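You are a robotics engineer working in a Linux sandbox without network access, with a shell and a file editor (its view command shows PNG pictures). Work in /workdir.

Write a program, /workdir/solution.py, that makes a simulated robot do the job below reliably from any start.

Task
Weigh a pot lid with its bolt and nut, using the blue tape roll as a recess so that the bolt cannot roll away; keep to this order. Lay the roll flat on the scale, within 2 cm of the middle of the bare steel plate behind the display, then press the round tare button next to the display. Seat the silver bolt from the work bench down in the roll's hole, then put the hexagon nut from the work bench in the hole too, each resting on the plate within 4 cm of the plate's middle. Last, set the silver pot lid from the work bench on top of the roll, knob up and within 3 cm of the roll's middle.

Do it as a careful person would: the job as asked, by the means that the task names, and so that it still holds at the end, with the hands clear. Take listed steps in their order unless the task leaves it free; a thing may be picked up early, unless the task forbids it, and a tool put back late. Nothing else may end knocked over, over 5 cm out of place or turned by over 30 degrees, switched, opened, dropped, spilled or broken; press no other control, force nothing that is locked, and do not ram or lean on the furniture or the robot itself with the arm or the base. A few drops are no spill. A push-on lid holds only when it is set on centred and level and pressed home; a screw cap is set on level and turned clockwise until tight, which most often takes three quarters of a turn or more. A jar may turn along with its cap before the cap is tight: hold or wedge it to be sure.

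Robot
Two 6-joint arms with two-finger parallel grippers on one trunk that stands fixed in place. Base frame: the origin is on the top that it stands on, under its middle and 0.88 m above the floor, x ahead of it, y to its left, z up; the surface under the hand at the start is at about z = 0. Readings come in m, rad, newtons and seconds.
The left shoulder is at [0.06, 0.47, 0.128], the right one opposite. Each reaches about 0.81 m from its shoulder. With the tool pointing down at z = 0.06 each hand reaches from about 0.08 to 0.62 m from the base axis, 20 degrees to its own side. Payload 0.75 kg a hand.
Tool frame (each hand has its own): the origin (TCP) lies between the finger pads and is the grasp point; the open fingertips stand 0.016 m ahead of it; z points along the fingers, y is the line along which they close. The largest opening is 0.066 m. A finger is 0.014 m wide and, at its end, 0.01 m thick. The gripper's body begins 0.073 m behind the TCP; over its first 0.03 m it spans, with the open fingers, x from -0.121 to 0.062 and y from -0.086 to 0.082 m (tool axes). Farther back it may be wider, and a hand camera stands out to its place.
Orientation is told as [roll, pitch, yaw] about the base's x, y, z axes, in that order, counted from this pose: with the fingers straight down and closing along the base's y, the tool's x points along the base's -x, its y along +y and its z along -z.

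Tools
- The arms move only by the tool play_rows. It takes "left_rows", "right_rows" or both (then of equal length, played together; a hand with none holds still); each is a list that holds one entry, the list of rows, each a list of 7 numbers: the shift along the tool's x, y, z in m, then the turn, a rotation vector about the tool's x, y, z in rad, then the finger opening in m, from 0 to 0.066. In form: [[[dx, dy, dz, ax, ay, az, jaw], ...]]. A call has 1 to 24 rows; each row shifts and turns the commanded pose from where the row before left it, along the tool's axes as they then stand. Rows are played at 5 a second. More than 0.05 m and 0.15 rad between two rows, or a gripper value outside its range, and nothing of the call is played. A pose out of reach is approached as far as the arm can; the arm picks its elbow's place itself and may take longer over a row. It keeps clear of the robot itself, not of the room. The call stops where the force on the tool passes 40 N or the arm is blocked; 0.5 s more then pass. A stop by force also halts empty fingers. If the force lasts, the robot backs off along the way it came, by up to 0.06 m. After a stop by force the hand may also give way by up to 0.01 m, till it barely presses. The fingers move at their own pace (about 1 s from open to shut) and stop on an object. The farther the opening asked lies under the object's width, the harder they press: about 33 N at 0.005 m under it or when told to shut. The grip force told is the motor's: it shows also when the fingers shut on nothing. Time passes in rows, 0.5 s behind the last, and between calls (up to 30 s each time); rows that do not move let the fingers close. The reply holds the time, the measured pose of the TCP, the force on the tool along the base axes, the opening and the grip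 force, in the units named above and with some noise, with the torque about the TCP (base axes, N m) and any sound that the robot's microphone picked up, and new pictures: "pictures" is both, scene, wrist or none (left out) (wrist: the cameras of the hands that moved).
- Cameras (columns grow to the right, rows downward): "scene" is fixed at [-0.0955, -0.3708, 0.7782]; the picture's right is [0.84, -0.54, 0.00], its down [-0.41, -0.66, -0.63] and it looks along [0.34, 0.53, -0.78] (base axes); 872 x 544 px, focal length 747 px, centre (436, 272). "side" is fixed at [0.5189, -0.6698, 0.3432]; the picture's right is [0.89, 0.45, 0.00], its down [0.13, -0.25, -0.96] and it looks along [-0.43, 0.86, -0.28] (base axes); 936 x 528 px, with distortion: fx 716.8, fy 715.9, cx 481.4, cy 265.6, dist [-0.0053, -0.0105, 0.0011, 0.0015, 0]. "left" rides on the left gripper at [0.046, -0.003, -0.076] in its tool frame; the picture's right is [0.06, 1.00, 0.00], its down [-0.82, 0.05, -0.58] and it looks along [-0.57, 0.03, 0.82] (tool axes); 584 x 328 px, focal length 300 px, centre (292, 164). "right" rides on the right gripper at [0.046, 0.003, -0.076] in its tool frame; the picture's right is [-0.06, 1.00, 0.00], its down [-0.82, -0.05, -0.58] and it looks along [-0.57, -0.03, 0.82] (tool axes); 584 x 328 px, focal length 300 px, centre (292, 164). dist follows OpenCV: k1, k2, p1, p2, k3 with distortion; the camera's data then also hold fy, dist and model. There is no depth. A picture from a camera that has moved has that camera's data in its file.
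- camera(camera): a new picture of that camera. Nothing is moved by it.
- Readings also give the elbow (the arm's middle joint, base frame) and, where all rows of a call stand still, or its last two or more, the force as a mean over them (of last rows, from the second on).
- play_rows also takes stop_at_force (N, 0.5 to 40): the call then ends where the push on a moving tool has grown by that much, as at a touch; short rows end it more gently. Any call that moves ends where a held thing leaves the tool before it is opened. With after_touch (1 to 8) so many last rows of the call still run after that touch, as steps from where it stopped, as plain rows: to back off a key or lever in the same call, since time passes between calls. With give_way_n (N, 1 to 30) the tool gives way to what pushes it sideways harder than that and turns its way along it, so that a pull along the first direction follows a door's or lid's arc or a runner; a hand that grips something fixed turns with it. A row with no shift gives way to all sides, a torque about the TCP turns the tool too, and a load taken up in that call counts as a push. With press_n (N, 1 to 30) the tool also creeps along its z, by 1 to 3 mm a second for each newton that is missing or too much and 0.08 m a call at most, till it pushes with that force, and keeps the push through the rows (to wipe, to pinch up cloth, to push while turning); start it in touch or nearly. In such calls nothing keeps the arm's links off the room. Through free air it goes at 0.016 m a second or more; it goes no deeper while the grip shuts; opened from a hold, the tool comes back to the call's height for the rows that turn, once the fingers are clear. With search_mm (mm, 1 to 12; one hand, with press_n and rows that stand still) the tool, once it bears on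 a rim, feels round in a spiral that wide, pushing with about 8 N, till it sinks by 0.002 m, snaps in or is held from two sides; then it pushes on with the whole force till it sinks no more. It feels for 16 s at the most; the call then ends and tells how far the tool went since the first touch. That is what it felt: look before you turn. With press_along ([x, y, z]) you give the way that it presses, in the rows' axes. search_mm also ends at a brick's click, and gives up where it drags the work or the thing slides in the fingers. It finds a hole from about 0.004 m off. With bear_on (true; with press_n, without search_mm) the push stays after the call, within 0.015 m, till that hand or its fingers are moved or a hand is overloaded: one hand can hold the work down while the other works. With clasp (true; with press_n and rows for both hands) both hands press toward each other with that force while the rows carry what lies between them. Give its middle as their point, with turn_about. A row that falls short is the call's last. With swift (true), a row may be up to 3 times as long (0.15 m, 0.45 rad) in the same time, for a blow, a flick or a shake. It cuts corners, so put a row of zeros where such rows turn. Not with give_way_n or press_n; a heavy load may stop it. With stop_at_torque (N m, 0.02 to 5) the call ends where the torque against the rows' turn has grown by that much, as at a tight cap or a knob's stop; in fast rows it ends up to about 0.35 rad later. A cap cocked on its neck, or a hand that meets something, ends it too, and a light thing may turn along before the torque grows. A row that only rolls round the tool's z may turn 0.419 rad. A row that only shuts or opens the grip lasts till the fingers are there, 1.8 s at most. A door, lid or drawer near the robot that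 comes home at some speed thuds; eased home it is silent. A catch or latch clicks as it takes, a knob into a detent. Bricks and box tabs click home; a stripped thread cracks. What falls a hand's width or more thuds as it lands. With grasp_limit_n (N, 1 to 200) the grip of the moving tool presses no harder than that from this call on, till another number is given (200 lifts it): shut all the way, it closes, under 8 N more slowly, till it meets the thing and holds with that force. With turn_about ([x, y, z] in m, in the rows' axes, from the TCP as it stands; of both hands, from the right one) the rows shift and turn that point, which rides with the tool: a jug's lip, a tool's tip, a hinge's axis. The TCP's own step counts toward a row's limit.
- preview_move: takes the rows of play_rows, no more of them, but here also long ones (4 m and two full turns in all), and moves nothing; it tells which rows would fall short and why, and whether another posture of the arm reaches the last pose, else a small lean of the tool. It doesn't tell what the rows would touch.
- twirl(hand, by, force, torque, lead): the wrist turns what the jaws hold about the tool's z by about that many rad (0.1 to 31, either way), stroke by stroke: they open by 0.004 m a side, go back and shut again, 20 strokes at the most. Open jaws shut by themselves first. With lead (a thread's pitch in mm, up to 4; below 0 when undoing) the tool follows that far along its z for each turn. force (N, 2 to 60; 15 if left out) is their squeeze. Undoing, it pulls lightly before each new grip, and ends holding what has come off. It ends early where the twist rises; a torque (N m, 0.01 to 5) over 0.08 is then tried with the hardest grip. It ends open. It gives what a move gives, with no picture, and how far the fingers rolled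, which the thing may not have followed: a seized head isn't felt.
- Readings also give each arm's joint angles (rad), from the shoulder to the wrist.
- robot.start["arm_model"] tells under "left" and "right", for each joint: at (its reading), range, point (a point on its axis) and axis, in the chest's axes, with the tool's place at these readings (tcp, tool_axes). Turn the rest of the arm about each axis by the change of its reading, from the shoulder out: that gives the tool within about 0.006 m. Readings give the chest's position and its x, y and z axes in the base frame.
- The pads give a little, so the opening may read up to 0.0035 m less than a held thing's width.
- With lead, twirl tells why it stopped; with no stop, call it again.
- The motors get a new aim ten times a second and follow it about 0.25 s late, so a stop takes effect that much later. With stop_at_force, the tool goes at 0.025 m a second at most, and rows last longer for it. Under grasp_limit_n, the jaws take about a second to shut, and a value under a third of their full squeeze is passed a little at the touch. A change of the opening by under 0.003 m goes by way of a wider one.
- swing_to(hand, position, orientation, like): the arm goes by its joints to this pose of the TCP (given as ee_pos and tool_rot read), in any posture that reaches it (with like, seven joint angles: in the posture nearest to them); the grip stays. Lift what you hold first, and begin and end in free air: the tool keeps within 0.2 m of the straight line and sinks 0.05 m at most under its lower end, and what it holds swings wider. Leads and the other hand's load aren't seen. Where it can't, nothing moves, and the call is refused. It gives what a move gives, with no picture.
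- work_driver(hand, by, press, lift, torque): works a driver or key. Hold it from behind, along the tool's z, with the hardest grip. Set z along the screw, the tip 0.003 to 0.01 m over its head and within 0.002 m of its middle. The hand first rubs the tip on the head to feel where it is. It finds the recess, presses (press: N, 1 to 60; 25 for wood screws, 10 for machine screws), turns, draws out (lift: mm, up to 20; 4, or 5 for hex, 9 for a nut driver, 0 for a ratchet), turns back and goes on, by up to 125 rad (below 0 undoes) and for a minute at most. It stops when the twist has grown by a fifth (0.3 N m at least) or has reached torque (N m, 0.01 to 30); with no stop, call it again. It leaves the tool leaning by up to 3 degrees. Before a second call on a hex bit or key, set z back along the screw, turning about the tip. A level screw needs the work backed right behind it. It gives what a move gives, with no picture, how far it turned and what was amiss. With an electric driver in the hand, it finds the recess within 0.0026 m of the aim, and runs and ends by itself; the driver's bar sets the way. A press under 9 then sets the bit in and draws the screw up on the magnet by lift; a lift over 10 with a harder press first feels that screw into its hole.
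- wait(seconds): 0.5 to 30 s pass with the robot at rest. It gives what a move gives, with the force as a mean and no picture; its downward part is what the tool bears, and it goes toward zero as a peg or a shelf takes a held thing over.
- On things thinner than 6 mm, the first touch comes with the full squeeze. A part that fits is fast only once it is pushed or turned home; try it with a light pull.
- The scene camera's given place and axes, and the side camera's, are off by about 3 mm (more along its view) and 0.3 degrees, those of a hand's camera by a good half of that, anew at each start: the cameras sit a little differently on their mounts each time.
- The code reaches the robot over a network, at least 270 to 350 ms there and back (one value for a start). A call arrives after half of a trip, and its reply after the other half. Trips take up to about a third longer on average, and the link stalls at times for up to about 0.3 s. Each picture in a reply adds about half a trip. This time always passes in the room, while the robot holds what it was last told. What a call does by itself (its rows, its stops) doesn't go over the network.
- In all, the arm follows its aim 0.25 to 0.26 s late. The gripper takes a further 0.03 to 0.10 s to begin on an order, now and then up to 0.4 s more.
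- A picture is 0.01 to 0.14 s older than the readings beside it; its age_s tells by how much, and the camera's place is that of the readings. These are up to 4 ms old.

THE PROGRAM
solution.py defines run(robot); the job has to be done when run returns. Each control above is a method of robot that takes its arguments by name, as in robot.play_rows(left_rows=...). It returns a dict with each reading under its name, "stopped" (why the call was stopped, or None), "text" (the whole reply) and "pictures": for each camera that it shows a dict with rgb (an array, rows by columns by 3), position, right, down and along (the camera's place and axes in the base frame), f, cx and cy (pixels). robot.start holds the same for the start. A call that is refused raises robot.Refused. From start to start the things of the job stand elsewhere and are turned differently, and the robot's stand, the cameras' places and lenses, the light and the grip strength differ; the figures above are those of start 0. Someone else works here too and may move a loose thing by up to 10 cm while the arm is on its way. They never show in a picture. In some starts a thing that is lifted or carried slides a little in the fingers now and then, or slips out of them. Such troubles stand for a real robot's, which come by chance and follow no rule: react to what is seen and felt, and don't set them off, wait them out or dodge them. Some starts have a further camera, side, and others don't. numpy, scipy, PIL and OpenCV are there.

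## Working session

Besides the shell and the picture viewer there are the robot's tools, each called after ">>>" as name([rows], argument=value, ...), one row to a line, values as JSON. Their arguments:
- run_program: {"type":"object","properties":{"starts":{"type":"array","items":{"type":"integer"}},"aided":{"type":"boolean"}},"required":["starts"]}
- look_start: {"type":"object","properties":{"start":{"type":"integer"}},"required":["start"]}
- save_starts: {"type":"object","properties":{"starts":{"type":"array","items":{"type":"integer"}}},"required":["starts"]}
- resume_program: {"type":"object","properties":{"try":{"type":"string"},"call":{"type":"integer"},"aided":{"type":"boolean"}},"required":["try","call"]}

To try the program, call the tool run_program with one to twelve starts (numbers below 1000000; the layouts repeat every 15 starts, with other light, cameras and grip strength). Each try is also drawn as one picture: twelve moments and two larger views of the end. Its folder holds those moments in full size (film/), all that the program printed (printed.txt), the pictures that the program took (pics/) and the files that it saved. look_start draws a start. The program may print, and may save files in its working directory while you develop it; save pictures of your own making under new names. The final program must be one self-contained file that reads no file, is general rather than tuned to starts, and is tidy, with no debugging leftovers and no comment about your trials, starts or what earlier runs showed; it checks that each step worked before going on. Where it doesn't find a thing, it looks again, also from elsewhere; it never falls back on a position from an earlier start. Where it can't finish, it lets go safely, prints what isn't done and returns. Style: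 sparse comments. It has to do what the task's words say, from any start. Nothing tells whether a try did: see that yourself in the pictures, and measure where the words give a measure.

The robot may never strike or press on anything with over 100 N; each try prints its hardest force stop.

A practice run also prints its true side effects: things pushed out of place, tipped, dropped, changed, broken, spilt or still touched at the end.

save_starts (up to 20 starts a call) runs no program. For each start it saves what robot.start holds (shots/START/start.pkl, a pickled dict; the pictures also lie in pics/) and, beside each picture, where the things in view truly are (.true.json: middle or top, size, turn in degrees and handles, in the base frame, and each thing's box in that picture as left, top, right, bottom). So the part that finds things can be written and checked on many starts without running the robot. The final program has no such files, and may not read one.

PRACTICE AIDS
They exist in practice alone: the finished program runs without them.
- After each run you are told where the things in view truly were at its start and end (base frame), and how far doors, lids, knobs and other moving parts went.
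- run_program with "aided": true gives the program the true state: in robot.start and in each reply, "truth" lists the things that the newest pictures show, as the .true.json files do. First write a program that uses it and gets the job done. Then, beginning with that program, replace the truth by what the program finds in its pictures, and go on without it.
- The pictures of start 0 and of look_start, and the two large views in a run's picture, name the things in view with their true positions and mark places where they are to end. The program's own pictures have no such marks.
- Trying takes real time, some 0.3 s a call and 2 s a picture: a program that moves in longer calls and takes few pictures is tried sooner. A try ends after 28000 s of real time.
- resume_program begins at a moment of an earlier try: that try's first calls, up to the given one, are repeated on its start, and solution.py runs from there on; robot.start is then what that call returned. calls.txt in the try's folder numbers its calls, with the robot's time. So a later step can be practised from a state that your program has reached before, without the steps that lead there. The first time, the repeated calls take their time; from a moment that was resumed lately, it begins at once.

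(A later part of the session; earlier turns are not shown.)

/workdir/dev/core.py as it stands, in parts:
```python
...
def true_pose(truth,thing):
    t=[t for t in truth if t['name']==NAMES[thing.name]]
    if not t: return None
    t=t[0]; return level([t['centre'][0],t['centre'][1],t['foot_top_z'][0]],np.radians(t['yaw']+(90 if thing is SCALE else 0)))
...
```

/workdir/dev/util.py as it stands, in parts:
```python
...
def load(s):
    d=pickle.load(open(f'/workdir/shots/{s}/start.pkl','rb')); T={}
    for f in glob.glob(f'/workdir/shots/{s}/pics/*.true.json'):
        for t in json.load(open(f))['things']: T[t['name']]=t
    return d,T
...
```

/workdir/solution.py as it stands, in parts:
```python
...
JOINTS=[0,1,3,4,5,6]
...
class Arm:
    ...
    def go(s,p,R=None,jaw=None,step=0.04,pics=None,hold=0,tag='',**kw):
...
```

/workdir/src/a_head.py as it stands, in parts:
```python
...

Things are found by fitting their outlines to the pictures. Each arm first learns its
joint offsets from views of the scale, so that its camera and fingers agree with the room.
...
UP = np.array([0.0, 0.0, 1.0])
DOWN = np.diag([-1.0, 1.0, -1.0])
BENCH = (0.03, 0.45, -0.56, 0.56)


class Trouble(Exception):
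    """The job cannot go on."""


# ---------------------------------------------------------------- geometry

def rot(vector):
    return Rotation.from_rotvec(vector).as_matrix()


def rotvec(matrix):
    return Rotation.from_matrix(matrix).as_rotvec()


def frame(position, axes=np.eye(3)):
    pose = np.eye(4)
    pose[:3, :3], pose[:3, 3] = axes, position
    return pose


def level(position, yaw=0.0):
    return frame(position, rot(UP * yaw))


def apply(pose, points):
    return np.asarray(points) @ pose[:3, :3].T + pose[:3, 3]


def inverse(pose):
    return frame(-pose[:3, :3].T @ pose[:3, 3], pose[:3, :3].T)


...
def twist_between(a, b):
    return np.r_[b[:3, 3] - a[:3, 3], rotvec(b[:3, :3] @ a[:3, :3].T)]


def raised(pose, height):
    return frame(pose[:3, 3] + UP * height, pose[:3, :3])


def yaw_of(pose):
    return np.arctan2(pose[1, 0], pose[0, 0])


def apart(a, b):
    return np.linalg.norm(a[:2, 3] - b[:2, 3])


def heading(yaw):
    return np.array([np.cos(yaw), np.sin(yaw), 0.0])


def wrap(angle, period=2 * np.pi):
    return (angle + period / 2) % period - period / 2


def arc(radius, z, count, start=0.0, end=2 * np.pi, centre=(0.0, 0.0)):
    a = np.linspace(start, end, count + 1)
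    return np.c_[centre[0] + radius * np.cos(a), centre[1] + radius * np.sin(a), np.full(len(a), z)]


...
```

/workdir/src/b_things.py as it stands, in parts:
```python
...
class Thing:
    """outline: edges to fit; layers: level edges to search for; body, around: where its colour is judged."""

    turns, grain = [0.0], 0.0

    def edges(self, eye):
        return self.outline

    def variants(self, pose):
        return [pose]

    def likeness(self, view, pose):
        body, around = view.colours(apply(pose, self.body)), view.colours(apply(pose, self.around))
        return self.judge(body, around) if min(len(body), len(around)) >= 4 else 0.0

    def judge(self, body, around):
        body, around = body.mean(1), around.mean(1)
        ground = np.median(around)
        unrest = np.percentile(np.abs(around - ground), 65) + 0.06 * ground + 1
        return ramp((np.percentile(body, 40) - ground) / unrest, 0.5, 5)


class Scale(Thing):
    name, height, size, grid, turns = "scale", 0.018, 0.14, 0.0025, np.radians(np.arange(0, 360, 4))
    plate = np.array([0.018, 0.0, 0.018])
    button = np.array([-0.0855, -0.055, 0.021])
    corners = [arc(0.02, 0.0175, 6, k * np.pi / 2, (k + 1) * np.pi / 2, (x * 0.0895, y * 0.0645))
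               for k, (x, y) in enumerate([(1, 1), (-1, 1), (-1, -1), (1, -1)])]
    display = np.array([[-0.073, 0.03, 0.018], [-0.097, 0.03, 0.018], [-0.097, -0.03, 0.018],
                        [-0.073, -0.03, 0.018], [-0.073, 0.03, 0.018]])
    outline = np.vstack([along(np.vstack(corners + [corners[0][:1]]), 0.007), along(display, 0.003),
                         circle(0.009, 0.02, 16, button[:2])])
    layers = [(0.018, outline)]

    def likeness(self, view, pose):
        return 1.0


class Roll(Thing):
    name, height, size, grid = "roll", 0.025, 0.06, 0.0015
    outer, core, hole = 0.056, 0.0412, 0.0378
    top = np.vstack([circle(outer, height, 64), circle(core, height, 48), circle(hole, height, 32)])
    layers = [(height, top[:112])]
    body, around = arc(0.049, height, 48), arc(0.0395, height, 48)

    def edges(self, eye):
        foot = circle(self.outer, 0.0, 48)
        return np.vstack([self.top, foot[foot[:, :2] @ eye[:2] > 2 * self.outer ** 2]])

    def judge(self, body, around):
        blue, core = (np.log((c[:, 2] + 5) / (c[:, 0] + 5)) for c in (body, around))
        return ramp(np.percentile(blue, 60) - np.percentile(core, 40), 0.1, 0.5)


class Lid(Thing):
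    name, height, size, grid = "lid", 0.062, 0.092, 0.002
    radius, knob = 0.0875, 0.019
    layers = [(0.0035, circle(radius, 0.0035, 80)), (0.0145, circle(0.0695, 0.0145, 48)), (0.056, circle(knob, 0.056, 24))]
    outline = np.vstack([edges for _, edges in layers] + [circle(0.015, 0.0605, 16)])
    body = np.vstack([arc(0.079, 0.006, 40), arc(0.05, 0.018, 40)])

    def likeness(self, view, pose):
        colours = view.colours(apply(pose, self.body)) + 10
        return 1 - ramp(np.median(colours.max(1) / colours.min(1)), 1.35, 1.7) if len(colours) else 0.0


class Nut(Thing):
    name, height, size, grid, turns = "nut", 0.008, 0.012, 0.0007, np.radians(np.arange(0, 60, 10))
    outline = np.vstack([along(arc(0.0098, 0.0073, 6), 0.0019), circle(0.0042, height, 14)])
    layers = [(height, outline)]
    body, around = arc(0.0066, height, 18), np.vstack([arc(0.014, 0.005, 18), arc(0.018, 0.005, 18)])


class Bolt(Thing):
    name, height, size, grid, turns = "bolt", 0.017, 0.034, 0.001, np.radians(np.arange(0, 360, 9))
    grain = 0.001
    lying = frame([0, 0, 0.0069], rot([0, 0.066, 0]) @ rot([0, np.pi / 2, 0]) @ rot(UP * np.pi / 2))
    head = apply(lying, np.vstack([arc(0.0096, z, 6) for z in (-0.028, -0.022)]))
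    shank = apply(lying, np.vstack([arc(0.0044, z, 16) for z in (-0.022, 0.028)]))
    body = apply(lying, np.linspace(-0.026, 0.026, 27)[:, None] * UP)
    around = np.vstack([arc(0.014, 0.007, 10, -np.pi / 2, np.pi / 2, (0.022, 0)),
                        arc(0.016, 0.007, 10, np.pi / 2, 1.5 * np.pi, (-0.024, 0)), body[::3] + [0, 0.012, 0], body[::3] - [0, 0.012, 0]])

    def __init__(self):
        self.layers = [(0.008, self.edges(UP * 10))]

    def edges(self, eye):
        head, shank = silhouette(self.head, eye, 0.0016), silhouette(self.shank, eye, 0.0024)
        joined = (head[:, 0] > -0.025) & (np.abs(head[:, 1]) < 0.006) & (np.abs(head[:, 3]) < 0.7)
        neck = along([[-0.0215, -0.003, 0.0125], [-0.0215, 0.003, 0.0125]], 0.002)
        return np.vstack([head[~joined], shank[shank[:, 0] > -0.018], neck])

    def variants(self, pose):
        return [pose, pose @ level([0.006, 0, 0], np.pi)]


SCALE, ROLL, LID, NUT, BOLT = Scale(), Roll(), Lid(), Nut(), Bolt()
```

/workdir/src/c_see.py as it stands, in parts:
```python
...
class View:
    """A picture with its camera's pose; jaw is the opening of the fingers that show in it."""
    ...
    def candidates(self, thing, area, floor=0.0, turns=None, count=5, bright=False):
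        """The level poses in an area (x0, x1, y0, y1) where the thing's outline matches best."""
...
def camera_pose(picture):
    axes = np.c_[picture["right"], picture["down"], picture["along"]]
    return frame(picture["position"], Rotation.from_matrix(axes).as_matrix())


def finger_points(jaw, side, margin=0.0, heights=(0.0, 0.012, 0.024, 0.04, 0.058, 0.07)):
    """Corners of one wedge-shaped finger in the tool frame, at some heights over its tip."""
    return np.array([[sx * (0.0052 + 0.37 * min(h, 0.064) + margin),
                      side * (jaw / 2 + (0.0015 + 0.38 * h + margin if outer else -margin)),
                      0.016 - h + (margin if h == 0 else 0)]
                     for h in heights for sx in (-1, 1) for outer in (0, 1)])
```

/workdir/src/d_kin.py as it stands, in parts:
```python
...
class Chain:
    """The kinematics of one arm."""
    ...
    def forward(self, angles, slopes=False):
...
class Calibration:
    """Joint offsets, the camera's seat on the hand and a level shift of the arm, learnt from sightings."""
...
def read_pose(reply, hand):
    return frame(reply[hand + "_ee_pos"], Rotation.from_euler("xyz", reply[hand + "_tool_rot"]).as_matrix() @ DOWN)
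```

```bash
cd /workdir && python3 - <<'E'
import re
p='src/a_head.py'; s=open(p).read()
s=s.replace('''BENCH = (0.03, 0.45, -0.56, 0.56)


class Trouble(Exception):
    """The job cannot go on."""
''','''BENCH = (0.03, 0.45, -0.56, 0.56)
WIDE, TIP = 0.066, 0.016


class Mishap(Exception):
    """A step went wrong and can be tried again."""


class Trouble(Exception):
    """The job cannot go on."""
''')
s=s.replace('''def apply(pose, points):''','''def hand_pose(tip, yaw=0.0, lean=0.0):
    """The tool's pose with the fingertips at tip, pointing down and leaning ahead."""
    axes = rot(UP * yaw) @ rot([0, -lean, 0]) @ DOWN
    return frame(tip - TIP * axes[:, 2], axes)


def apply(pose, points):''')
s=s.replace('''def apart(a, b):''','''def tilt_of(pose):
    return np.arccos(np.clip(pose[2, 2], -1, 1))


def square(position, half):
    return position[0] - half, position[0] + half, position[1] - half, position[1] + half


def apart(a, b):''')
open(p,'w').write(s)

p='src/b_things.py'; s=open(p).read()
s=s.replace('''    """outline: edges to fit; layers: level edges to search for; body, around: where its colour is judged."""

    turns, grain = [0.0], 0.0
''','''    """The model of a thing.

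    outline: edges to fit; layers: level edges to search for; body, around: where its colour is judged;
    blocks: its solid parts (x, half length, half width, rounding, top); pinch: where the fingertips go.
    """

    turns, grain, hole, small = [0.0], 0.0, 0.0, False
    alike = np.radians(np.arange(0, 360, 15))

    def gap(self, pose, points, floor=0.0):
        """The distance of each point from the parts that stand over the floor."""
        x, y, z = np.moveaxis(apply(inverse(pose), points), -1, 0)
        gap = np.ones_like(x)
        for middle, length, width, rounding, top in self.blocks:
            if pose[2, 3] + top > floor + 0.005:
                a, b = np.abs(x - middle) - length, np.abs(y) - width
                plan = np.hypot(np.maximum(a, 0), np.maximum(b, 0)) + np.minimum(np.maximum(a, b), 0)
                gap = np.minimum(gap, np.max([plan - rounding, self.hole - plan if self.hole else -gap, z - top], axis=0))
        return gap
''')
s=s.replace('''    layers = [(0.018, outline)]
''','''    layers = [(0.018, outline)]
    blocks = [(0, 0.09, 0.065, 0.02, height)]
    distance, sure = 0.33, 0.5
''')
s=s.replace('''    body, around = arc(0.049, height, 48), arc(0.0395, height, 48)
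''','''    body, around = arc(0.049, height, 48), arc(0.0395, height, 48)
    blocks = [(0, 0, 0, outer, height)]
    pinches, width, slack = [(0, 0.047, 0.005), (0, -0.047, 0.005)], 0.0185, 0.01
    distance, sure = 0.23, 0.55
''')
s=s.replace('''    body = np.vstack([arc(0.079, 0.006, 40), arc(0.05, 0.018, 40)])
''','''    body = np.vstack([arc(0.079, 0.006, 40), arc(0.05, 0.018, 40)])
    blocks = [(0, 0, 0, radius, 0.012), (0, 0, 0, 0.072, 0.03), (0, 0, 0, knob, height)]
    pinches, width, slack = [(0, 0, 0.04)], 0.038, 0.013
    distance, sure = 0.26, 0.42
''')
s=s.replace('''np.vstack([arc(0.014, 0.005, 18), arc(0.018, 0.005, 18)])
''','''np.vstack([arc(0.014, 0.005, 18), arc(0.018, 0.005, 18)])
    blocks, hull = [(0, 0, 0, 0.0095, height)], arc(0.0095, 0.004, 6)
    pinches, width, slack = [(0, 0, 0.002)], 0.016, 0.008
    distance, sure, small, alike = 0.2, 0.58, True, np.radians(np.arange(0, 360, 60))
''')
s=s.replace('''body[::3] - [0, 0.012, 0]])
''','''body[::3] - [0, 0.012, 0]])
    blocks, hull = [(0, 0.024, 0, 0.005, 0.013), (-0.025, 0.003, 0.009, 0.001, height)], np.vstack([head, shank[::4]])
    pinches, width, slack = [(-0.003, 0, 0.002)], 0.0095, 0.01
    distance, sure, small, alike = 0.2, 0.42, True, [0.0, np.pi]
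''')
open(p,'w').write(s)
E
cat > src/e_arm.py <<'E'


def rows_between(a, b, jaw):
    shift, turn = (b - a)[:3, 3], rotvec(a[:3, :3].T @ b[:3, :3])
    count = int(max(np.linalg.norm(shift) / 0.045, np.linalg.norm(turn) / 0.14)) + 1
    return [[*(a[:3, :3] @ rot(turn * k / count)).T @ shift / count, *turn / count, jaw] for k in range(count)]


class Arm:
    """Moves one arm along straight lines, with a lead that makes up for sag and joint friction."""

    # Command minus reading of a joint that turns back, then forth; the shoulder's is per metre of reach.
    LEAD = np.array([[-0.0025, -0.085, -0.013, -0.005, -0.0045, -0.0035], [0.0025, -0.003, 0.004, 0.005, 0.0045, 0.0035]])
    LEEWAY = np.array([0.008, 0.04, 0.02, 0.012, 0.012, 0.012])
    REACH, WRIST, CRUISE = 0.584, 0.2, 0.115

    def __init__(self, robot, hand):
        self.robot, self.hand = robot, hand
        self.chain = Chain(robot.start, hand)
        self.shoulder = self.chain.points[1]
        lens = inverse(read_pose(robot.start, hand)) @ camera_pose(robot.start["pictures"][hand])
        self.model = Calibration(self.chain, lens)
        self.lead, self.way = self.LEAD.copy(), np.zeros(6, int)
        self.jaw, self.held, self.parked = WIDE, 0.0, False
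        self.command = read_pose(robot.start, hand)
        self.read(robot.start)

    def read(self, reply):
        rough = np.array(reply[self.hand + "_joint angles"])[JOINTS]
        exact = self.chain.solve(read_pose(reply, self.hand), rough)
        self.angles, self.opening = rough if exact is None else exact, reply[self.hand + "_opening"]

    @property
    def pose(self):
        return self.model.tool(self.angles)

    def bearing(self, position):
        return np.arctan2(position[..., 1] - self.shoulder[1], position[..., 0] - self.shoulder[0])

    def strain(self, poses):
        """How far the wrist is from the shoulder, and how far it is rolled, at each pose."""
        wrist = poses[..., :3, 3] - self.WRIST * poses[..., :3, 2]
        roll = wrap(self.bearing(wrist) - np.arctan2(-poses[..., 1, 0], -poses[..., 0, 0]))
        return np.linalg.norm(wrist - self.shoulder, axis=-1), roll

    def solve(self, pose):
        """The joint angles for a pose, with the elbow bent and the wrist unflipped, or None."""
        sense = self.chain.axes[0, 2]
        seed = np.array([sense * self.bearing(pose[:3, 3]), 0.2, 1.4, 0.0, 1.5, sense * self.strain(pose)[1]])
        angles = self.model.angles(pose, seed)
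        if angles is None or angles[2] < 0.4 or abs(angles[3]) > 1.2 or angles[4] < 0.15:
            return None
        return angles if (np.abs(self.chain.limits - angles[:, None]) > 0.06).all() else None

    def gain(self, angles):
        return np.array([1, np.linalg.norm(self.chain.forward(angles)[:2, 3] - self.shoulder[:2]), 1, 1, 1, 1])

    def play(self, rows, **options):
        self.parked = False
        for first in range(0, len(rows), 24):
            part = np.array(rows[first:first + 24], float).tolist()
            reply = self.robot.play_rows(**{self.hand + "_rows": [part]}, **options)
            self.read(reply)
            if reply["stopped"]:
                self.command = read_pose(reply, self.hand)
            if self.opening < self.held / 2:
                self.held = 0.0
                raise Mishap("it slipped out of the fingers")
            if reply["stopped"]:
                raise Mishap(reply["stopped"])
        return reply

    def rest(self, count=1):
        return [[0.0] * 6 + [self.jaw]] * count

    def move(self, goal, step=0.022, blocked=0.03):
        """Goes straight to a pose; ending more than blocked off it is a mishap."""
        start, end = self.pose, self.solve(goal)
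        if end is None:
            raise Mishap("out of reach")
        count = int(max(np.linalg.norm((goal - start)[:3, 3]) / step, np.abs(end - self.angles).max() / 0.11)) + 1
        rows, command, way, mark = [], self.command, self.way, self.angles
        for share in np.arange(1, count + 1) / count:
            angles = self.angles + share * (end - self.angles)
            angles = self.model.angles(frame((start + share * (goal - start))[:3, 3], self.model.tool(angles)[:3, :3]), angles)
            if angles is None:
                raise Mishap("the way is out of reach")
            turned = np.abs(angles - mark) > 0.0012
            way, mark = np.where(turned, angles > mark, way), np.where(turned, angles, mark)
            aim = angles + self.lead[way, range(6)] * self.gain(angles)
            rows += rows_between(command, self.chain.forward(aim), self.jaw)
            command = self.chain.forward(aim)
        self.command, self.way = command, way
        self.play(rows + self.rest())
        if np.linalg.norm((self.pose - goal)[:3, 3]) > blocked:
            raise Mishap("something is in the way")
        self.lead[way, range(6)] = (aim - self.angles) / self.gain(self.angles)
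        self.lead = np.clip(self.lead, self.LEAD - self.LEEWAY, self.LEAD + self.LEEWAY)

    def rise(self, height):
        """Straight up to a height, or as far as the arm reaches."""
        for z in np.arange(height, self.pose[2, 3] + 0.004, -0.008):
            goal = raised(self.pose, z - self.pose[2, 3])
            if self.solve(goal) is not None:
                return self.move(goal, 0.012)

    def travel(self, goal, height=CRUISE):
        """Up, across and down."""
        over = goal
        if apart(self.pose, goal) > 0.02 or np.linalg.norm(twist_between(self.pose, goal)[3:]) > 0.3:
            self.rise(height)
            over = raised(goal, max(height - goal[2, 3], 0))
            while self.solve(over) is None and over[2, 3] > goal[2, 3] + 0.008:
                over = raised(over, -0.008)
        if over[2, 3] > goal[2, 3] + 0.002:
            self.move(over)
        self.move(goal)

    def lower(self, goal, heights):
        for height in heights:
            self.move(raised(goal, height), 0.006, 0.007)

    def touch(self, depth, give):
        """Creeps down by depth at most, till the tool trails its command by give; tells whether it did."""
        start = self.pose[2, 3]
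        for drop in np.arange(1, 30) * 0.002:
            before, self.command = self.command, raised(self.command, -0.002)
            self.play(rows_between(before, self.command, self.jaw))
            sunk = start - self.pose[2, 3]
            if drop - sunk > give or sunk > depth:
                break
        return drop - sunk > give

    def grip(self, jaw):
        self.held = 0.0
        if abs(jaw - self.jaw) > 0.001:
            self.jaw = float(np.clip(jaw, 0, WIDE))
            self.play(self.rest(3))

    def look(self):
        picture = self.play(self.rest(), pictures="wrist")["pictures"][self.hand]
        return View(dict(picture, in_tool=self.model.lens()), self.pose @ self.model.lens(), self.opening)

    def viewpoint(self, target, distance, turn=0.0):
        """A pose in reach from which the target shows between the open fingers, or None."""
        sight = self.model.nominal[:3, 3] + distance * np.array([-0.41, 0, 0.91])
        for lean in np.arange(0, 0.65, 0.1):
            axes = hand_pose(target, self.bearing(target) + turn, lean)[:3, :3]
            pose = frame(target - axes @ sight, axes)
            pose = raised(pose, max(self.CRUISE - pose[2, 3], 0))
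            if self.strain(pose)[0] < self.REACH and self.solve(pose) is not None:
                return pose

    def park(self):
        if self.parked:
            return
        self.rise(0.17)
        goal = frame(self.shoulder * [1, 0.9, 0] + [0.16, 0, 0.28], DOWN)
        self.way, like = np.array([0, 0, 1, 0, 0, 0]), np.zeros(7)
        like[JOINTS] = self.solve(goal)
        reply = self.robot.swing_to(hand=self.hand, position=goal[:3, 3].tolist(), orientation=[0.0] * 3, like=like.tolist())
        self.read(reply)
        self.command, self.parked = read_pose(reply, self.hand) if reply["stopped"] else goal, not reply["stopped"]
E
cat > src/f_job.py <<'E'


# ---------------------------------------------------------------- the job

Plan = namedtuple("Plan", "cost arm grip")
BODY = np.array([[x, y, -0.073] for x in np.linspace(-0.121, 0.062, 5) for y in (-0.086, 0.0, 0.082)])
CARRY = 0.065


def merit(match):
    return match.score * (0.3 + 0.7 * match.likeness) * min(1, match.seen / 0.5)


class Job:
    def __init__(self, robot):
        self.robot = robot
        self.arms = [Arm(robot, hand) for hand in ("right", "left")]
        self.places = {}

    # -- finding things

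    def use(self, arm):
        for other in self.arms:
            if other is not arm:
                other.park()
        return arm

    def floors(self, thing, position):
        """The heights at which a thing may lie at a place."""
        point, floors = np.array([*position[:2], 0.0]), []
        on_scale = SCALE.gap(self.places[SCALE], point - UP) if thing is not SCALE else 1
        if on_scale > -0.02:
            floors.append(0.0)
        if on_scale < 0.02:
            floors.append(SCALE.height)
        return floors

    def matches(self, view, thing, area, floors, count=4):
        spread = [0.004, 0.004, 0.002, 0.006, 0.006, 0.15 if len(thing.turns) > 1 else 0.001]
        found = [view.fit(thing, variant, spread, 3 if thing.small else 4) for floor in floors
                 for pose in view.candidates(thing, area, floor, count=count, bright=thing.small) for variant in thing.variants(pose)]
        return sorted(found, key=merit, reverse=True)

    def overview(self):
        self.use(None)
        names = [name for name in ("scene", "side") if name in self.robot.start["pictures"]]
        return [View(self.robot.camera(camera=name)["pictures"][name]) for name in names]

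    def survey(self, thing, views):
        found = [match for view in views for match in self.matches(view, thing, BENCH, [0.0], 8)]
        if thing.small:
            found = [m for m in found if all(other.gap(pose, m.pose[:3, 3]) > 0 for other, pose in self.places.items() if other is not thing)]
        return sorted(found, key=merit, reverse=True)

    def guesses(self, thing):
        if thing in self.places:
            yield self.places.pop(thing)[:3, 3]
        for match in self.survey(thing, self.overview())[:3]:
            yield match.pose[:3, 3]

    def inspect(self, arm, thing, guess):
        pose = arm.viewpoint(guess, thing.distance)
        if pose is None:
            return None
        self.use(arm).travel(pose)
        arm.grip(WIDE)
        view = arm.look()
        found = self.matches(view, thing, square(guess, 0.12), self.floors(thing, guess))
        return found[0] if found and merit(found[0]) > thing.sure else None

    def nearest(self, position):
        return min(self.arms, key=lambda arm: np.linalg.norm(arm.shoulder - position) - 0.15 * (not arm.parked))

    def find(self, thing):
        for guess in self.guesses(thing):
            match = self.inspect(self.nearest(guess), thing, guess)
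            if match:
                self.places[thing] = match.pose
                return
        raise Trouble(f"the {thing.name} was not found")

    def calibrate(self, arm):
        scale = self.places[SCALE]
        self.use(arm)
        for distance, turn in [(0.33, -0.8), (0.3, 0.0), (0.27, 0.8), (0.24, -0.4), (0.22, 0.3)]:
            pose = arm.viewpoint(scale[:3, 3], distance, turn * np.sign(-arm.shoulder[1]))
            if pose is None:
                continue
            arm.travel(pose, 0.17)
            view = arm.look()
            if arm.model.sightings:
                match = view.fit(SCALE, scale, [0.004] * 3 + [0.02] * 3, 7)
            else:
                poses = view.candidates(SCALE, square(scale[:3, 3], 0.05), turns=yaw_of(scale) + np.radians(np.arange(-10, 11, 2.5)))
                match = max((view.fit(SCALE, p, [0.03, 0.03, 0.015, 0.08, 0.08, 0.1], 8) for p in poses), key=merit)
            if merit(match) > SCALE.sure:
                arm.model.add(arm.angles, view, match, scale)

    # -- planning

    def costs(self, arm, tools, jaw, floor, thing=None, poses=None):
        """How awkward each tool pose is: by reach, wrist roll and nearness to other things."""
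        spread = lambda poses, points: np.einsum("nij,mj->nmi", poses[:, :3, :3], points) + poses[:, None, :3, 3]
        lifted = tools.copy()
        lifted[:, 2, 3] += CARRY - floor
        reach, roll = arm.strain(lifted)
        cost = 3 * np.clip((reach - 0.555) / 0.03, 0, None) ** 2 + (roll / 1.5) ** 4 + 6 * (1 + tools[:, 2, 2])
        cost[(reach > arm.REACH) | (np.abs(roll) > 2.4)] = np.inf
        heights = np.r_[0:0.031:0.005, 0.045, 0.06]
        points = spread(tools, np.vstack([finger_points(jaw, side, 0.001, heights) for side in (-1, 1)]))
        if poses is not None and thing.small:
            points = np.hstack([points, spread(poses, thing.hull)])
        for other, pose in self.places.items():
            if other is not thing:
                cost += 20 * np.exp(-other.gap(pose, points, floor).min(1) / 0.003)
        body = spread(tools, BODY)
        behind = np.maximum(BENCH[1] - body[..., 0], body[..., 2] - 0.15).min(1)
        trunk = np.hypot(body[..., 0], body[..., 1]).min(1) - 0.05
        return cost + 20 * np.exp(-behind / 0.008) + 20 * np.exp(-trunk / 0.008)

    def plate(self):
        return self.places[SCALE] @ frame(SCALE.plate)

    def goals(self, thing, arm):
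        """The poses in which a thing may be set down."""
        if thing is ROLL:
            return np.array([level(self.plate()[:3, 3], turn) for turn in thing.alike])
        hole = np.array([*self.places[ROLL][:2, 3], SCALE.height])
        if thing is LID:
            return np.array([level(hole + UP * ROLL.height, turn) for turn in thing.alike])
        if thing is BOLT:
            across = next(other for other in self.arms if other is not arm).bearing(hole)
            return np.array([level(hole - 0.008 * heading(across), across + turn) @ frame([0.001, 0, 0]) for turn in (-np.pi / 2, np.pi / 2)])
        spots = np.vstack([arc(radius, 0, count)[:-1] for radius, count in ((0.007, 8), (0.011, 16), (0.015, 24), (0.019, 24))])
        return np.array([level(hole + spot, turn) for spot in spots for turn in Thing.alike])

    def placing(self, arm, thing, grip):
        """The cost and the pose of the best way to set down a thing held so."""
        poses = self.goals(thing, arm)
        costs = self.costs(arm, poses @ grip, thing.width + 0.007, poses[0, 2, 3], thing, poses)
        return costs.min(), poses[costs.argmin()]

    def plan(self, thing):
        pose, plans = self.places[thing], []
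        for arm in self.arms:
            for pinch in np.array(thing.pinches):
                for lean in np.radians([0, -8, 8, -16, 16, -24, 24] if thing is BOLT else [0, 8, 16, 24]):
                    tip = pinch + UP * 0.005 * abs(lean)
                    grips = np.array([hand_pose(tip if thing is BOLT else rot(UP * turn) @ tip, turn, lean) for turn in thing.alike])
                    costs = self.costs(arm, pose @ grips, thing.width + 2 * thing.slack, pose[2, 3], thing)
                    for index in np.argsort(costs)[:2 if thing is BOLT else 1]:
                        if np.isfinite(costs[index]) and arm.solve(pose @ grips[index]) is not None:
                            plans.append(Plan(costs[index] + self.placing(arm, thing, grips[index])[0], arm, grips[index]))
        best = min(plans, key=lambda plan: plan.cost, default=None)
        if best is None or not np.isfinite(best.cost):
            raise Trouble(f"the {thing.name} is out of reach")
        return best

    # -- handling

    def refit(self, view, thing):
        spread = [0.004, 0.004, 0.002, 0.006, 0.006, 0.15 if len(thing.turns) > 1 else 0.001]
        match = max((view.fit(thing, pose, spread, 6) for pose in thing.variants(self.places[thing])), key=merit)
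        return match.pose if merit(match) > 0.8 * thing.sure else None

    def pick(self, thing):
        _, arm, grip = self.plan(thing)
        before = self.places[thing]
        self.use(arm).travel(raised(before @ grip, 0.045))
        arm.grip(WIDE)
        pose = self.refit(arm.look(), thing)
        if pose is None:
            raise Mishap("it is no longer there")
        floor = min((0.0, SCALE.height), key=lambda z: abs(z - pose[2, 3]))
        self.places[thing] = pose = level([*pose[:2, 3], floor], yaw_of(pose))
        if abs(wrap(yaw_of(pose) - yaw_of(before))) > 2:
            grip = level([0.006, 0, 0], np.pi) @ grip
        arm.grip(thing.width + 2 * thing.slack)
        arm.lower(pose @ grip, [0.028, 0.014, 0.005, 0.0])
        arm.grip(0.0)
        if not thing.width - 0.006 < arm.opening < thing.width + 0.005:
            raise Mishap("the grasp missed")
        arm.held = arm.opening
        held = inverse(pose) @ arm.pose
        centring = (grip[:3, 3] - held[:3, 3]) @ grip[:3, 1]
        return arm, frame(held[:3, 3] + centring * grip[:3, 1], grip[:3, :3])

    def place(self, arm, thing, grip):
        height = CARRY + grip[2, 3]
        arm.rise(height)
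        arm.look()
        goal = self.placing(arm, thing, grip)[1]
        self.places[thing] = goal
        arm.travel(raised(goal @ grip, CARRY - goal[2, 3]), height)
        view = arm.look()
        if thing.small:
            roll = self.refit(view, ROLL)
            if roll is not None:
                self.places[ROLL] = roll
                self.places[thing] = goal = self.placing(arm, thing, grip)[1]
        arm.lower(goal @ grip, [h for h in (0.034, 0.022, 0.013, 0.005) if h < CARRY - goal[2, 3] - 0.004])
        if not arm.touch(0.03 if thing is LID else 0.012, 0.0025):
            raise Mishap("nothing bears it")
        arm.look()
        arm.grip(arm.opening + (0.009 if thing.small else 0.02))
        arm.rise(arm.CRUISE if thing is not LID else 0.15)

    def in_place(self, thing):
        pose, plate = self.places[thing], self.plate()
        if thing is ROLL:
            return apart(pose, plate) < 0.012 and abs(pose[2, 3] - plate[2, 3]) < 0.005
        if thing is LID:
            return apart(pose, self.places[ROLL]) < 0.018
        return apart(pose, self.places[ROLL]) < ROLL.hole and abs(pose[2, 3] - plate[2, 3]) < 0.005

    def put(self, thing):
        self.find(thing)
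        for _ in range(3):
            try:
                arm, grip = self.pick(thing)
                self.place(arm, thing, grip)
            except Mishap as mishap:
                print(f"{thing.name}: {mishap}")
                for arm in self.arms:
                    if not arm.parked:
                        arm.grip(arm.opening + 0.009)
                        arm.rise(arm.CRUISE)
            guess = self.places[thing][:3, 3]
            match = self.inspect(self.nearest(guess), thing, guess)
            if match:
                self.places[thing] = match.pose
            if self.in_place(thing):
                return
        raise Trouble(f"the {thing.name} is not in its place")

    def tare(self):
        button = apply(self.places[SCALE], SCALE.button)
        arm = self.use(self.nearest(button))
        tools = np.array([hand_pose(button, turn) for turn in Thing.alike])
        goal = tools[self.costs(arm, tools, 0.0, SCALE.height).argmin()]
        arm.travel(raised(goal, 0.05))
        arm.look()
        arm.grip(0.0)
        arm.lower(goal, [0.025, 0.012, 0.004])
        arm.touch(0.012, 0.004)
        arm.rise(goal[2, 3] + 0.05)
        arm.grip(WIDE)
        arm.look()

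    def do(self):
        views = self.overview()
        for thing in (SCALE, ROLL, LID):
            pose = self.survey(thing, views)[0].pose
            self.places[thing] = level([*pose[:2, 3], 0.0], yaw_of(pose))
        for arm in self.arms[::-1]:
            self.calibrate(arm)
        self.put(ROLL)
        self.tare()
        for thing in (BOLT, NUT, LID):
            self.put(thing)
        self.use(None)


def run(robot):
    Job(robot).do()
E
cat > dev/trace.py <<'E'


# ================= dev tracing (not in the final file)
import pickle, traceback, time as _time
_NAMES = {'scale': 'kitchen scale', 'roll': 'masking tape', 'lid': 'metal lid', 'nut': 'nut', 'bolt': 'bolt'}
_LOG, _STATE = [], dict(truth={}, calls=0, time=0.0, stack=[], reply=None)


class _Robot:
    def __init__(s, robot):
        s.robot, s.start, s.Refused = robot, robot.start, robot.Refused
        s.note(robot.start)

    def note(s, r):
        for t in r.get('truth') or []:
            _STATE['truth'][t['name']] = t
        _STATE['time'] = r.get('time', _STATE['time'])
        if 'left_ee_pos' in r:
            _STATE['reply'] = r
        if r.get('stopped'):
            print('   STOP', _STATE['calls'], r['stopped'])
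        elif r.get('text') and not r['text'].startswith('time') and 'left_ee_pos' in r:
            print('   TEXT', _STATE['calls'], r['text'].split('time:')[0][:250])
        for line in (r.get('text') or '').split('\n'):
            if 'sound' in line or 'heard' in line:
                print('   SOUND', _STATE['calls'], line)

    def __getattr__(s, name):
        def call(**k):
            _STATE['calls'] += 1
            r = getattr(s.robot, name)(**k)
            s.note(r)
            return r
        return call


def _true(thing):
    t = _STATE['truth'].get(_NAMES[thing.name])
    return None if t is None else level([t['centre'][0], t['centre'][1], t['foot_top_z'][0]], np.radians(t['yaw'] + (90 if thing is SCALE else 0)))


def _fmt(x):
    if isinstance(x, Match):
        return 'M(%s s%.2f v%.2f l%.2f)' % (_fmt(x.pose), x.score, x.seen, x.likeness)
    if isinstance(x, np.ndarray) and x.shape == (4, 4):
        if x[2, 2] < 0:
            return '[%.1f %.1f %.1f y%.0f lean%.0f]' % (*x[:3, 3] * 1e3, np.degrees(wrap(yaw_of(x) + np.pi)), 180 - np.degrees(tilt_of(x)))
        return '[%.1f %.1f %.1f y%.0f t%.0f]' % (*x[:3, 3] * 1e3, np.degrees(yaw_of(x)), np.degrees(tilt_of(x)))
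    if isinstance(x, np.ndarray):
        return np.array2string(x, precision=3, suppress_small=True) if x.size < 8 else 'arr'
    if isinstance(x, (Thing,)):
        return x.name
    if isinstance(x, Arm):
        return x.hand
    if isinstance(x, View):
        return 'V%s' % getattr(x, 'index', '')
    if isinstance(x, (list, tuple)):
        return '(' + ' '.join(_fmt(y) for y in x[:3]) + ')'
    if isinstance(x, (float, np.floating)):
        return '%.4g' % x
    return str(x)


def _wrap(cls, name, show=True):
    if not hasattr(cls, name):
        return
    f = getattr(cls, name)

    def g(self, *a, **k):
        _STATE['stack'].append(name + ':' + ','.join(x.name for x in a if isinstance(x, Thing)))
        try:
            out = f(self, *a, **k)
        except Exception as e:
            if show: print('%d %s %s !! %s' % (_STATE['calls'], name, ' '.join(map(_fmt, a)), e))
            raise
        finally:
            _STATE['stack'].pop()
        extra = ''
        if cls is Arm:
            extra = ' at %s o%.1f' % (_fmt(self.pose), self.opening * 1e3)
            if name == 'move':
                extra = ' err %s' % np.round(twist_between(a[0], self.pose) * 1e3, 1)
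        for x in a:
            if isinstance(x, Thing) and _true(x) is not None:
                extra += ' true ' + _fmt(_true(x)) + ' t%s' % _STATE['truth'][_NAMES[x.name]]['tilt']
        if show:
            print('%d %s%s %s -> %s%s' % (_STATE['calls'], '  ' * (cls is Arm), name, ' '.join(map(_fmt, a)), _fmt(out), extra))
        if isinstance(out, View) or (isinstance(out, list) and out and isinstance(out[0], View)):
            for v in out if isinstance(out, list) else [out]:
                v.index = len(_LOG)
                _LOG.append(dict(jpg=cv2.imencode('.png', v.rgb)[1], valid=np.packbits(v.valid), pose=v.pose, focal=v.focal, centre=v.centre, dist=v.dist,
                                 tag='/'.join(_STATE['stack']), call=_STATE['calls'], truth=dict(_STATE['truth']),
                                 tool=self.pose if cls is Arm else None, opening=getattr(self, 'opening', None), hand=getattr(self, 'hand', None),
                                 places={t.name: p for t, p in _STATE['job'].places.items()}))
                if cls is Arm: print('%d   look V%d %s' % (_STATE['calls'], v.index, _LOG[-1]['tag']))
        return out
    setattr(cls, name, g)


for _n in 'move touch grip'.split():
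    _wrap(Arm, _n, _n != 'move' or _MOVES)
_wrap(Arm, 'look', False)
for _n in 'overview calibrate put place'.split():
    _wrap(Job, _n, _n in ('put', 'place'))
for _n in 'survey matches inspect find plan refit pick tare in_place in_hand zeroed spot'.split():
    _wrap(Job, _n)
_add = Calibration.add
def _add2(self, angles, view, match, truth):
    _add(self, angles, view, match, truth)
    print('   cal %.2f seen %.2f off %s -> %s' % (match.score, match.seen, np.round(twist_between(truth, match.pose) * 1e3), np.round(self.values[:6] * 1e3)))
Calibration.add = _add2
_init = Job.__init__
def _init2(self, robot):
    _STATE['job'] = self
    _init(self, robot)
Job.__init__ = _init2
_run = run


def run(robot):
    t0 = _time.time()
    try:
        _run(_Robot(robot))
    except BaseException:
        print(traceback.format_exc())
    print('END calls %d time %.0f real %.0f' % (_STATE['calls'], _STATE['time'], _time.time() - t0))
    pickle.dump(_LOG, open('views.pkl', 'wb'))
E
cat > build.sh <<'E'
#!/bin/bash
# build.sh [trace|moves]: concatenates src into solution.py
cd /workdir; cat src/[a-z]_*.py > solution.py
if [ -n "$1" ]; then echo "_MOVES = $([ $1 = moves ] && echo True || echo False)" >> solution.py; cat dev/trace.py >> solution.py; fi
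python3 -c "import ast;ast.parse(open('solution.py').read())" && wc -l solution.py
E
chmod +x build.sh; ./build.sh moves
sed -i 's/\[a-d\]_/[a-z]_/' dev/core.py
cd dev && cat > t5.py <<'E'
from core import *
class R: pass
for s in (0,1,4):
    d,T=load(s); r=R(); r.start=d; j=Job(r)
    for th in (SCALE,ROLL,LID,NUT,BOLT): j.places[th]=true_pose(T.values(),th)
    for a in j.arms:
        print([None if p is None else p[:3,3].round(2) for p in (a.viewpoint(j.places[SCALE][:3,3],dd,t*np.sign(-a.shoulder[1])) for dd,t in [(0.33, -0.8), (0.3, 0.0), (0.27, 0.8), (0.24, -0.4), (0.22, 0.3)])])
    for th in (ROLL,BOLT,NUT,LID):
        t=time.time(); c,a,g=j.plan(th); c2,goal=j.placing(a,th,g); f=lambda x:'%s y%.0f l%.0f'%((x[:3,3]*1e3).round(),np.degrees(wrap(yaw_of(x)+np.pi)),180-np.degrees(tilt_of(x)))
        print(s,th.name,a.hand,'%.1f %.1f'%(c-c2,c2),f(j.places[th]@g),'->',f(goal@g),((goal-j.plate())[:2,3]*1e3).round(),a.solve(raised(goal@g,CARRY-goal[2,3])).round(2),'%.1fs'%(time.time()-t))
        j.places[th]=goal
E
python3 t5.py
```

```text
1044 solution.py
[array([ 0.22, -0.01,  0.23]), array([ 0.27, -0.05,  0.2 ]), array([ 0.33, -0.04,  0.17]), array([ 0.27, -0.02,  0.14]), array([ 0.3 , -0.02,  0.13])]
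[array([0.22, 0.05, 0.22]), array([0.27, 0.09, 0.2 ]), array([0.33, 0.08, 0.17]), array([0.27, 0.05, 0.14]), array([0.3 , 0.06, 0.12])]
0 roll right 0.2 0.0 [ 295. -172.   21.] y105 l0 -> [276.  19.  39.] y90 l0 [0. 0.] [ 1.15  0.69  1.   -0.    1.45 -0.42] 0.1s
0 bolt right 0.3 20.7 [ 221. -149.   19.] y22 l16 -> [313.  23.  37.] y30 l16 [-3.  7.] [ 1.15  0.59  1.21 -0.18  1.12  0.69] 0.1s
0 nut left 0.6 18.7 [233. 224.  19.] y0 l16 -> [326.   9.  37.] y-75 l16 [  4. -14.] [ 1.02  0.49  1.39  0.09  1.   -0.33] 0.4s
0 lid left 1.5 0.6 [343. 220.  57.] y0 l24 -> [317.  22. 100.] y-30 l24 [0. 0.] [ 1.14  0.36  1.5  -0.29  0.96  0.74] 0.0s
[array([ 0.22, -0.1 ,  0.23]), array([ 0.27, -0.15,  0.2 ]), array([ 0.32, -0.14,  0.17]), array([ 0.26, -0.11,  0.14]), array([ 0.3 , -0.12,  0.13])]
[array([ 0.18, -0.03,  0.2 ]), array([0.27, 0.01, 0.19]), array([0.34, 0.01, 0.15]), array([ 0.26, -0.03,  0.14]), array([ 0.3 , -0.03,  0.12])]
1 roll right 0.1 0.0 [ 286. -279.   21.] y76 l0 -> [276. -81.  39.] y90 l0 [0. 0.] [ 1.06  0.36  1.55 -0.    1.23 -0.51] 0.1s
1 bolt right 2.5 15.7 [ 181. -257.   19.] y-32 l16 -> [317. -75.  37.] y26 l16 [-4.  7.] [ 1.06  0.32  1.66 -0.2   0.94  0.71] 0.1s
1 nut left 1.0 18.2 [210.  33.  19.] y-106 l24 -> [325. -94.  37.] y-60 l24 [  5. -18.] [ 1.14  0.74  0.98 -0.05  1.01  0.11] 1.0s
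1 lid left 1.6 0.6 [343. 120.  57.] y0 l24 -> [320. -75. 100.] y-60 l24 [0. 0.] [ 1.14  0.63  1.04 -0.04  1.05  0.1 ] 0.0s
[array([ 0.22, -0.1 ,  0.23]), array([ 0.27, -0.15,  0.2 ]), array([ 0.32, -0.14,  0.17]), array([ 0.26, -0.11,  0.14]), array([ 0.3 , -0.12,  0.12])]
[array([ 0.18, -0.03,  0.2 ]), array([0.27, 0.01, 0.19]), array([0.34, 0.01, 0.15]), array([ 0.26, -0.03,  0.14]), array([ 0.3 , -0.03,  0.12])]
4 roll right 0.0 0.0 [ 278. -285.   21.] y76 l0 -> [276. -81.  39.] y90 l0 [0. 0.] [ 1.06  0.36  1.55 -0.    1.23 -0.51] 0.1s
4 bolt right 0.7 19.3 [ 185. -230.   19.] y3 l16 -> [314. -77.  37.] y26 l16 [-3.  8.] [ 1.07  0.31  1.68 -0.2   0.94  0.72] 0.0s
4 nut left 0.6 21.0 [226. 143.  19.] y-30 l24 -> [331. -91.  37.] y-75 l24 [ 10. -16.] [ 1.09  0.74  0.97  0.1   1.02 -0.25] 0.6s
4 lid left 1.6 0.6 [343. 120.  57.] y0 l24 -> [320. -75. 100.] y-60 l24 [0. 0.] [ 1.14  0.63  1.05 -0.04  1.05  0.1 ] 0.0s
```

```bash
cd /workdir && python3 - <<'E'
p='src/f_job.py'; s=open(p).read()
s=s.replace("np.maximum(BENCH[1] - body[..., 0], body[..., 2] - 0.15)","np.maximum(BENCH[1] + 0.025 - body[..., 0], body[..., 2] - 0.15)")
s=s.replace("return cost + 20 * np.exp(-behind / 0.008) + 20 * np.exp(-trunk / 0.008)","return cost + 8 * np.exp(-behind / 0.01) + 8 * np.exp(-trunk / 0.01)")
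open(p,'w').write(s)
p='src/b_things.py'; s=open(p).read()
s=s.replace("self.hole - plan if self.hole else -gap, z - top]","self.hole - plan, z - top]")
s=s.replace("turns, grain, hole, small = [0.0], 0.0, 0.0, False","turns, grain, hole, small = [0.0], 0.0, -1.0, False")
open(p,'w').write(s)
E
./build.sh moves; cd dev; python3 t5.py | grep -v array
```

```text
1044 solution.py
0 roll right 0.1 0.0 [ 295. -148.   21.] y75 l0 -> [276.  19.  39.] y90 l0 [0. 0.] [ 1.15  0.69  1.   -0.    1.45 -0.42] 0.1s
0 bolt right 0.1 9.1 [ 223. -148.   19.] y22 l8 -> [315.  24.  37.] y30 l8 [-3.  7.] [ 1.12  0.68  1.03 -0.08  1.32  0.61] 0.0s
0 nut left 0.4 14.6 [235. 224.  19.] y0 l8 -> [330.  13.  37.] y-60 l8 [ 8. -8.] [ 1.04  0.56  1.24  0.    1.2  -0.01] 0.5s
0 lid left 0.2 0.0 [350. 220.  56.] y-90 l0 -> [323.  19.  99.] y-90 l0 [0. 0.] [ 1.04  0.62  1.01 -0.    1.51 -0.53] 0.0s
1 roll right 0.0 0.0 [ 286. -279.   21.] y76 l0 -> [278. -69.  39.] y75 l0 [0. 0.] [ 1.07  0.4   1.49 -0.    1.25 -0.24] 0.1s
1 bolt right 1.8 5.1 [ 183. -258.   19.] y-32 l8 -> [319. -74.  37.] y26 l8 [-4.  7.] [ 1.02  0.39  1.53 -0.08  1.11  0.61] 0.0s
1 nut left 1.0 14.8 [210.  33.  19.] y-106 l24 -> [325. -94.  37.] y-60 l24 [  5. -18.] [ 1.14  0.74  0.98 -0.05  1.01  0.11] 0.8s
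1 lid left 0.7 0.5 [350. 127.  57.] y-90 l24 -> [320. -75. 100.] y-60 l24 [0. 0.] [ 1.14  0.63  1.04 -0.04  1.05  0.1 ] 0.0s
4 roll right 0.0 0.0 [ 283. -273.   21.] y61 l0 -> [278. -69.  39.] y75 l0 [0. 0.] [ 1.07  0.4   1.49 -0.    1.25 -0.24] 0.1s
4 bolt right 0.2 7.0 [ 189. -230.   18.] y3 l0 -> [318. -75.  36.] y26 l0 [-3.  8.] [0.99 0.46 1.41 0.   1.27 0.55] 0.0s
4 nut left 0.6 16.9 [226. 143.  19.] y-30 l24 -> [333. -89.  37.] y-60 l24 [ 13. -13.] [ 1.13  0.73  0.99 -0.04  1.    0.09] 0.4s
4 lid left 0.7 0.5 [350. 127.  57.] y-90 l24 -> [320. -75. 100.] y-60 l24 [0. 0.] [ 1.14  0.63  1.05 -0.04  1.05  0.1 ] 0.0s
```

>>> run_program(starts=[0], aided=true)

```text
start 0: the program ran to its end; ended at 360 s after 202 calls; force stops 0; side effects: none; picture: runs/005_start0/film.png
truly, at the start (base frame, m): masking tape middle [0.34, -0.16, 0.013], turned -90.0 degrees; kitchen scale pan top [0.323, 0.019, 0.018], turned -90.0 degrees; kitchen scale tare button middle [0.219, -0.036, 0.019], slid to -0.0 (shut 0.0, open 0.002); bolt middle [0.228, -0.146, 0.009], turned 22.0 degrees; nut middle [0.237, 0.224, 0.004], turned 120.0 degrees; metal lid middle [0.35, 0.22, 0.031], turned -90.0 degrees; kitchen scale middle [0.305, 0.019, 0.009], turned -90.0 degrees; copper drum middle [0.588, -0.139, 0.072], turned -70.0 degrees; sanding block middle [0.27, 0.37, 0.015], turned -10.0 degrees; hand brush middle [0.4, 0.47, 0.039], turned -87.0 degrees
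truly, at the end (base frame, m): masking tape middle [0.32, 0.02, 0.031], turned -74.0 degrees; kitchen scale pan top [0.323, 0.019, 0.018], turned -90.0 degrees; kitchen scale tare button middle [0.219, -0.036, 0.019], slid to -0.0 (shut 0.0, open 0.002); bolt middle [0.318, 0.03, 0.027], turned 29.0 degrees; nut middle [0.329, 0.007, 0.022], turned 61.0 degrees; metal lid middle [0.322, 0.021, 0.058], turned -90.0 degrees; sanding block middle [0.27, 0.37, 0.015], turned -10.0 degrees; polish tin middle [0.265, 0.52, 0.014], turned -80.0 degrees; hand brush middle [0.4, 0.47, 0.039], turned -87.0 degrees; degreaser bottle trigger middle [0.375, 0.709, 0.18], turned to -0.0 degrees (shut 0.0, open 20.0); degreaser bottle middle [0.385, 0.68, 0.112], turned -70.0 degrees; index card middle [0.25, 0.7, 0.001], turned -86.0 degrees; ink pad middle [0.143, 0.725, 0.008], turned 0.0 degrees; copper drum middle [0.6, 0.49, 0.072], turned -90.0 degrees; copper drum middle [0.62, -0.458, 0.072], turned -20.0 degrees
truly, parts that move: kitchen scale tare button slides from 0 (shut) to 2 (open) mm: -0 at the start, -0 to 2 on the way, -0 at the end; degreaser bottle trigger turns from 0 (shut) to 20 (open) degrees: -0 at the start, -0 to -0 on the way, -0 at the end
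d -> (0.2942 left [0.0 0.0 56.0 y-90 lean0]) true [350.0 220.0 0.0 y-90 t0] t0
171   move [352.7 219.1 115.0 y-90 lean0] -> None err [-0.  -2.   1.7 -6.3 -2.5  1.1]
172   move [352.7 219.1 102.9 y-90 lean0] -> None err [-0.5 -0.1  0.7 -6.  -1.3 -3.9]
172   grip 0.066 -> None at [352.2 219.0 103.6 y-90 lean1] o66.0
173   look V41 put:lid/pick:lid
173 refit V41 lid -> [352.6 218.6 2.0 y-0 t0] true [350.0 220.0 0.0 y-90 t0] t0
174   grip 0.064 -> None at [352.0 219.8 102.6 y-90 lean1] o66.0
175   move [352.6 218.6 84.0 y-90 lean0] 0.006 0.007 -> None err [ 1.9  0.5 -1.3  1.2 -2.7 -3.7]
176   move [352.6 218.6 70.0 y-90 lean0] 0.006 0.007 -> None err [ 0.9 -0.1  0.8  3.9 -1.5  1.9]
177   move [352.6 218.6 61.0 y-90 lean0] 0.006 0.007 -> None err [-0.1  0.4 -0.3  3.  -0.8  1.7]
178   move [352.6 218.6 56.0 y-90 lean0] 0.006 0.007 -> None err [-1.1 -0.8  0.5 -5.5 -1.6  2.5]
179   grip 0 -> None at [351.0 218.0 54.8 y-90 lean0] o37.4
179 pick lid -> (left [-0.0 -0.6 54.8 y-90 lean0]) true [349.0 220.0 0.0 y-90 t0] t0
180   move [351.0 218.0 119.8 y-90 lean0] 0.012 -> None err [-0.9  0.6 -4.5  7.5  8.1  4.2]
181   look V42 put:lid/place:lid
182   move [324.2 18.8 119.8 y-90 lean0] -> None err [ 1.6  2.5 -5.8  6.9  7.2 -0.5]
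183   look V43 put:lid/place:lid
184   move [324.2 18.8 110.8 y-90 lean0] 0.006 0.007 -> None err [-1.7  0.9  0.6  4.5  2.9 -3.5]
185   move [324.2 18.8 102.8 y-90 lean0] 0.006 0.007 -> None err [ 0.1  0.9 -3.1  2.1  0.9  2.8]
195   touch 0.03 0.0025 -> True at [324.5 19.4 82.7 y-90 lean0] o37.4
196   look V44 put:lid/place:lid
197   grip 0.0574 -> None at [325.3 19.0 81.5 y-90 lean0] o57.4
198   move [325.3 19.0 150.0 y-90 lean0] 0.012 -> None err [  0.8   0.4   9.2 -10.1  -8.    6.2]
198 place left lid [-0.0 -0.6 54.8 y-90 lean0] -> None true [322.0 21.0 27.0 y-90 t0] t0
199   move [296.6 72.4 203.3 y-60 lean0] -> None err [  1.5  -3.9   3.  -11.1  -4.5  -3.1]
200   grip 0.066 -> None at [297.6 70.2 206.5 y-60 lean1] o66.1
201   look V45 put:lid/inspect:lid
201 matches V45 lid (0.2042 0.4442 -0.1006) (0.018) -> (M([326.0 19.5 27.9 y0 t0] s0.70 v0.88 l1.00) M([341.0 5.1 17.5 y-0 t0] s0.28 v0.96 l1.00) M([329.3 -0.6 17.7 y0 t0] s0.28 v0.95 l1.00)) true [322.0 21.0 27.0 y-90 t0] t0
201 inspect left lid [0.324 0.019 0.043] -> M([326.0 19.5 27.9 y0 t0] s0.70 v0.88 l1.00) true [322.0 21.0 27.0 y-90 t0] t0
201 in_place lid -> True true [322.0 21.0 27.0 y-90 t0] t0
201 put lid -> None true [322.0 21.0 27.0 y-90 t0] t0
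END calls 202 time 360 real 499
```

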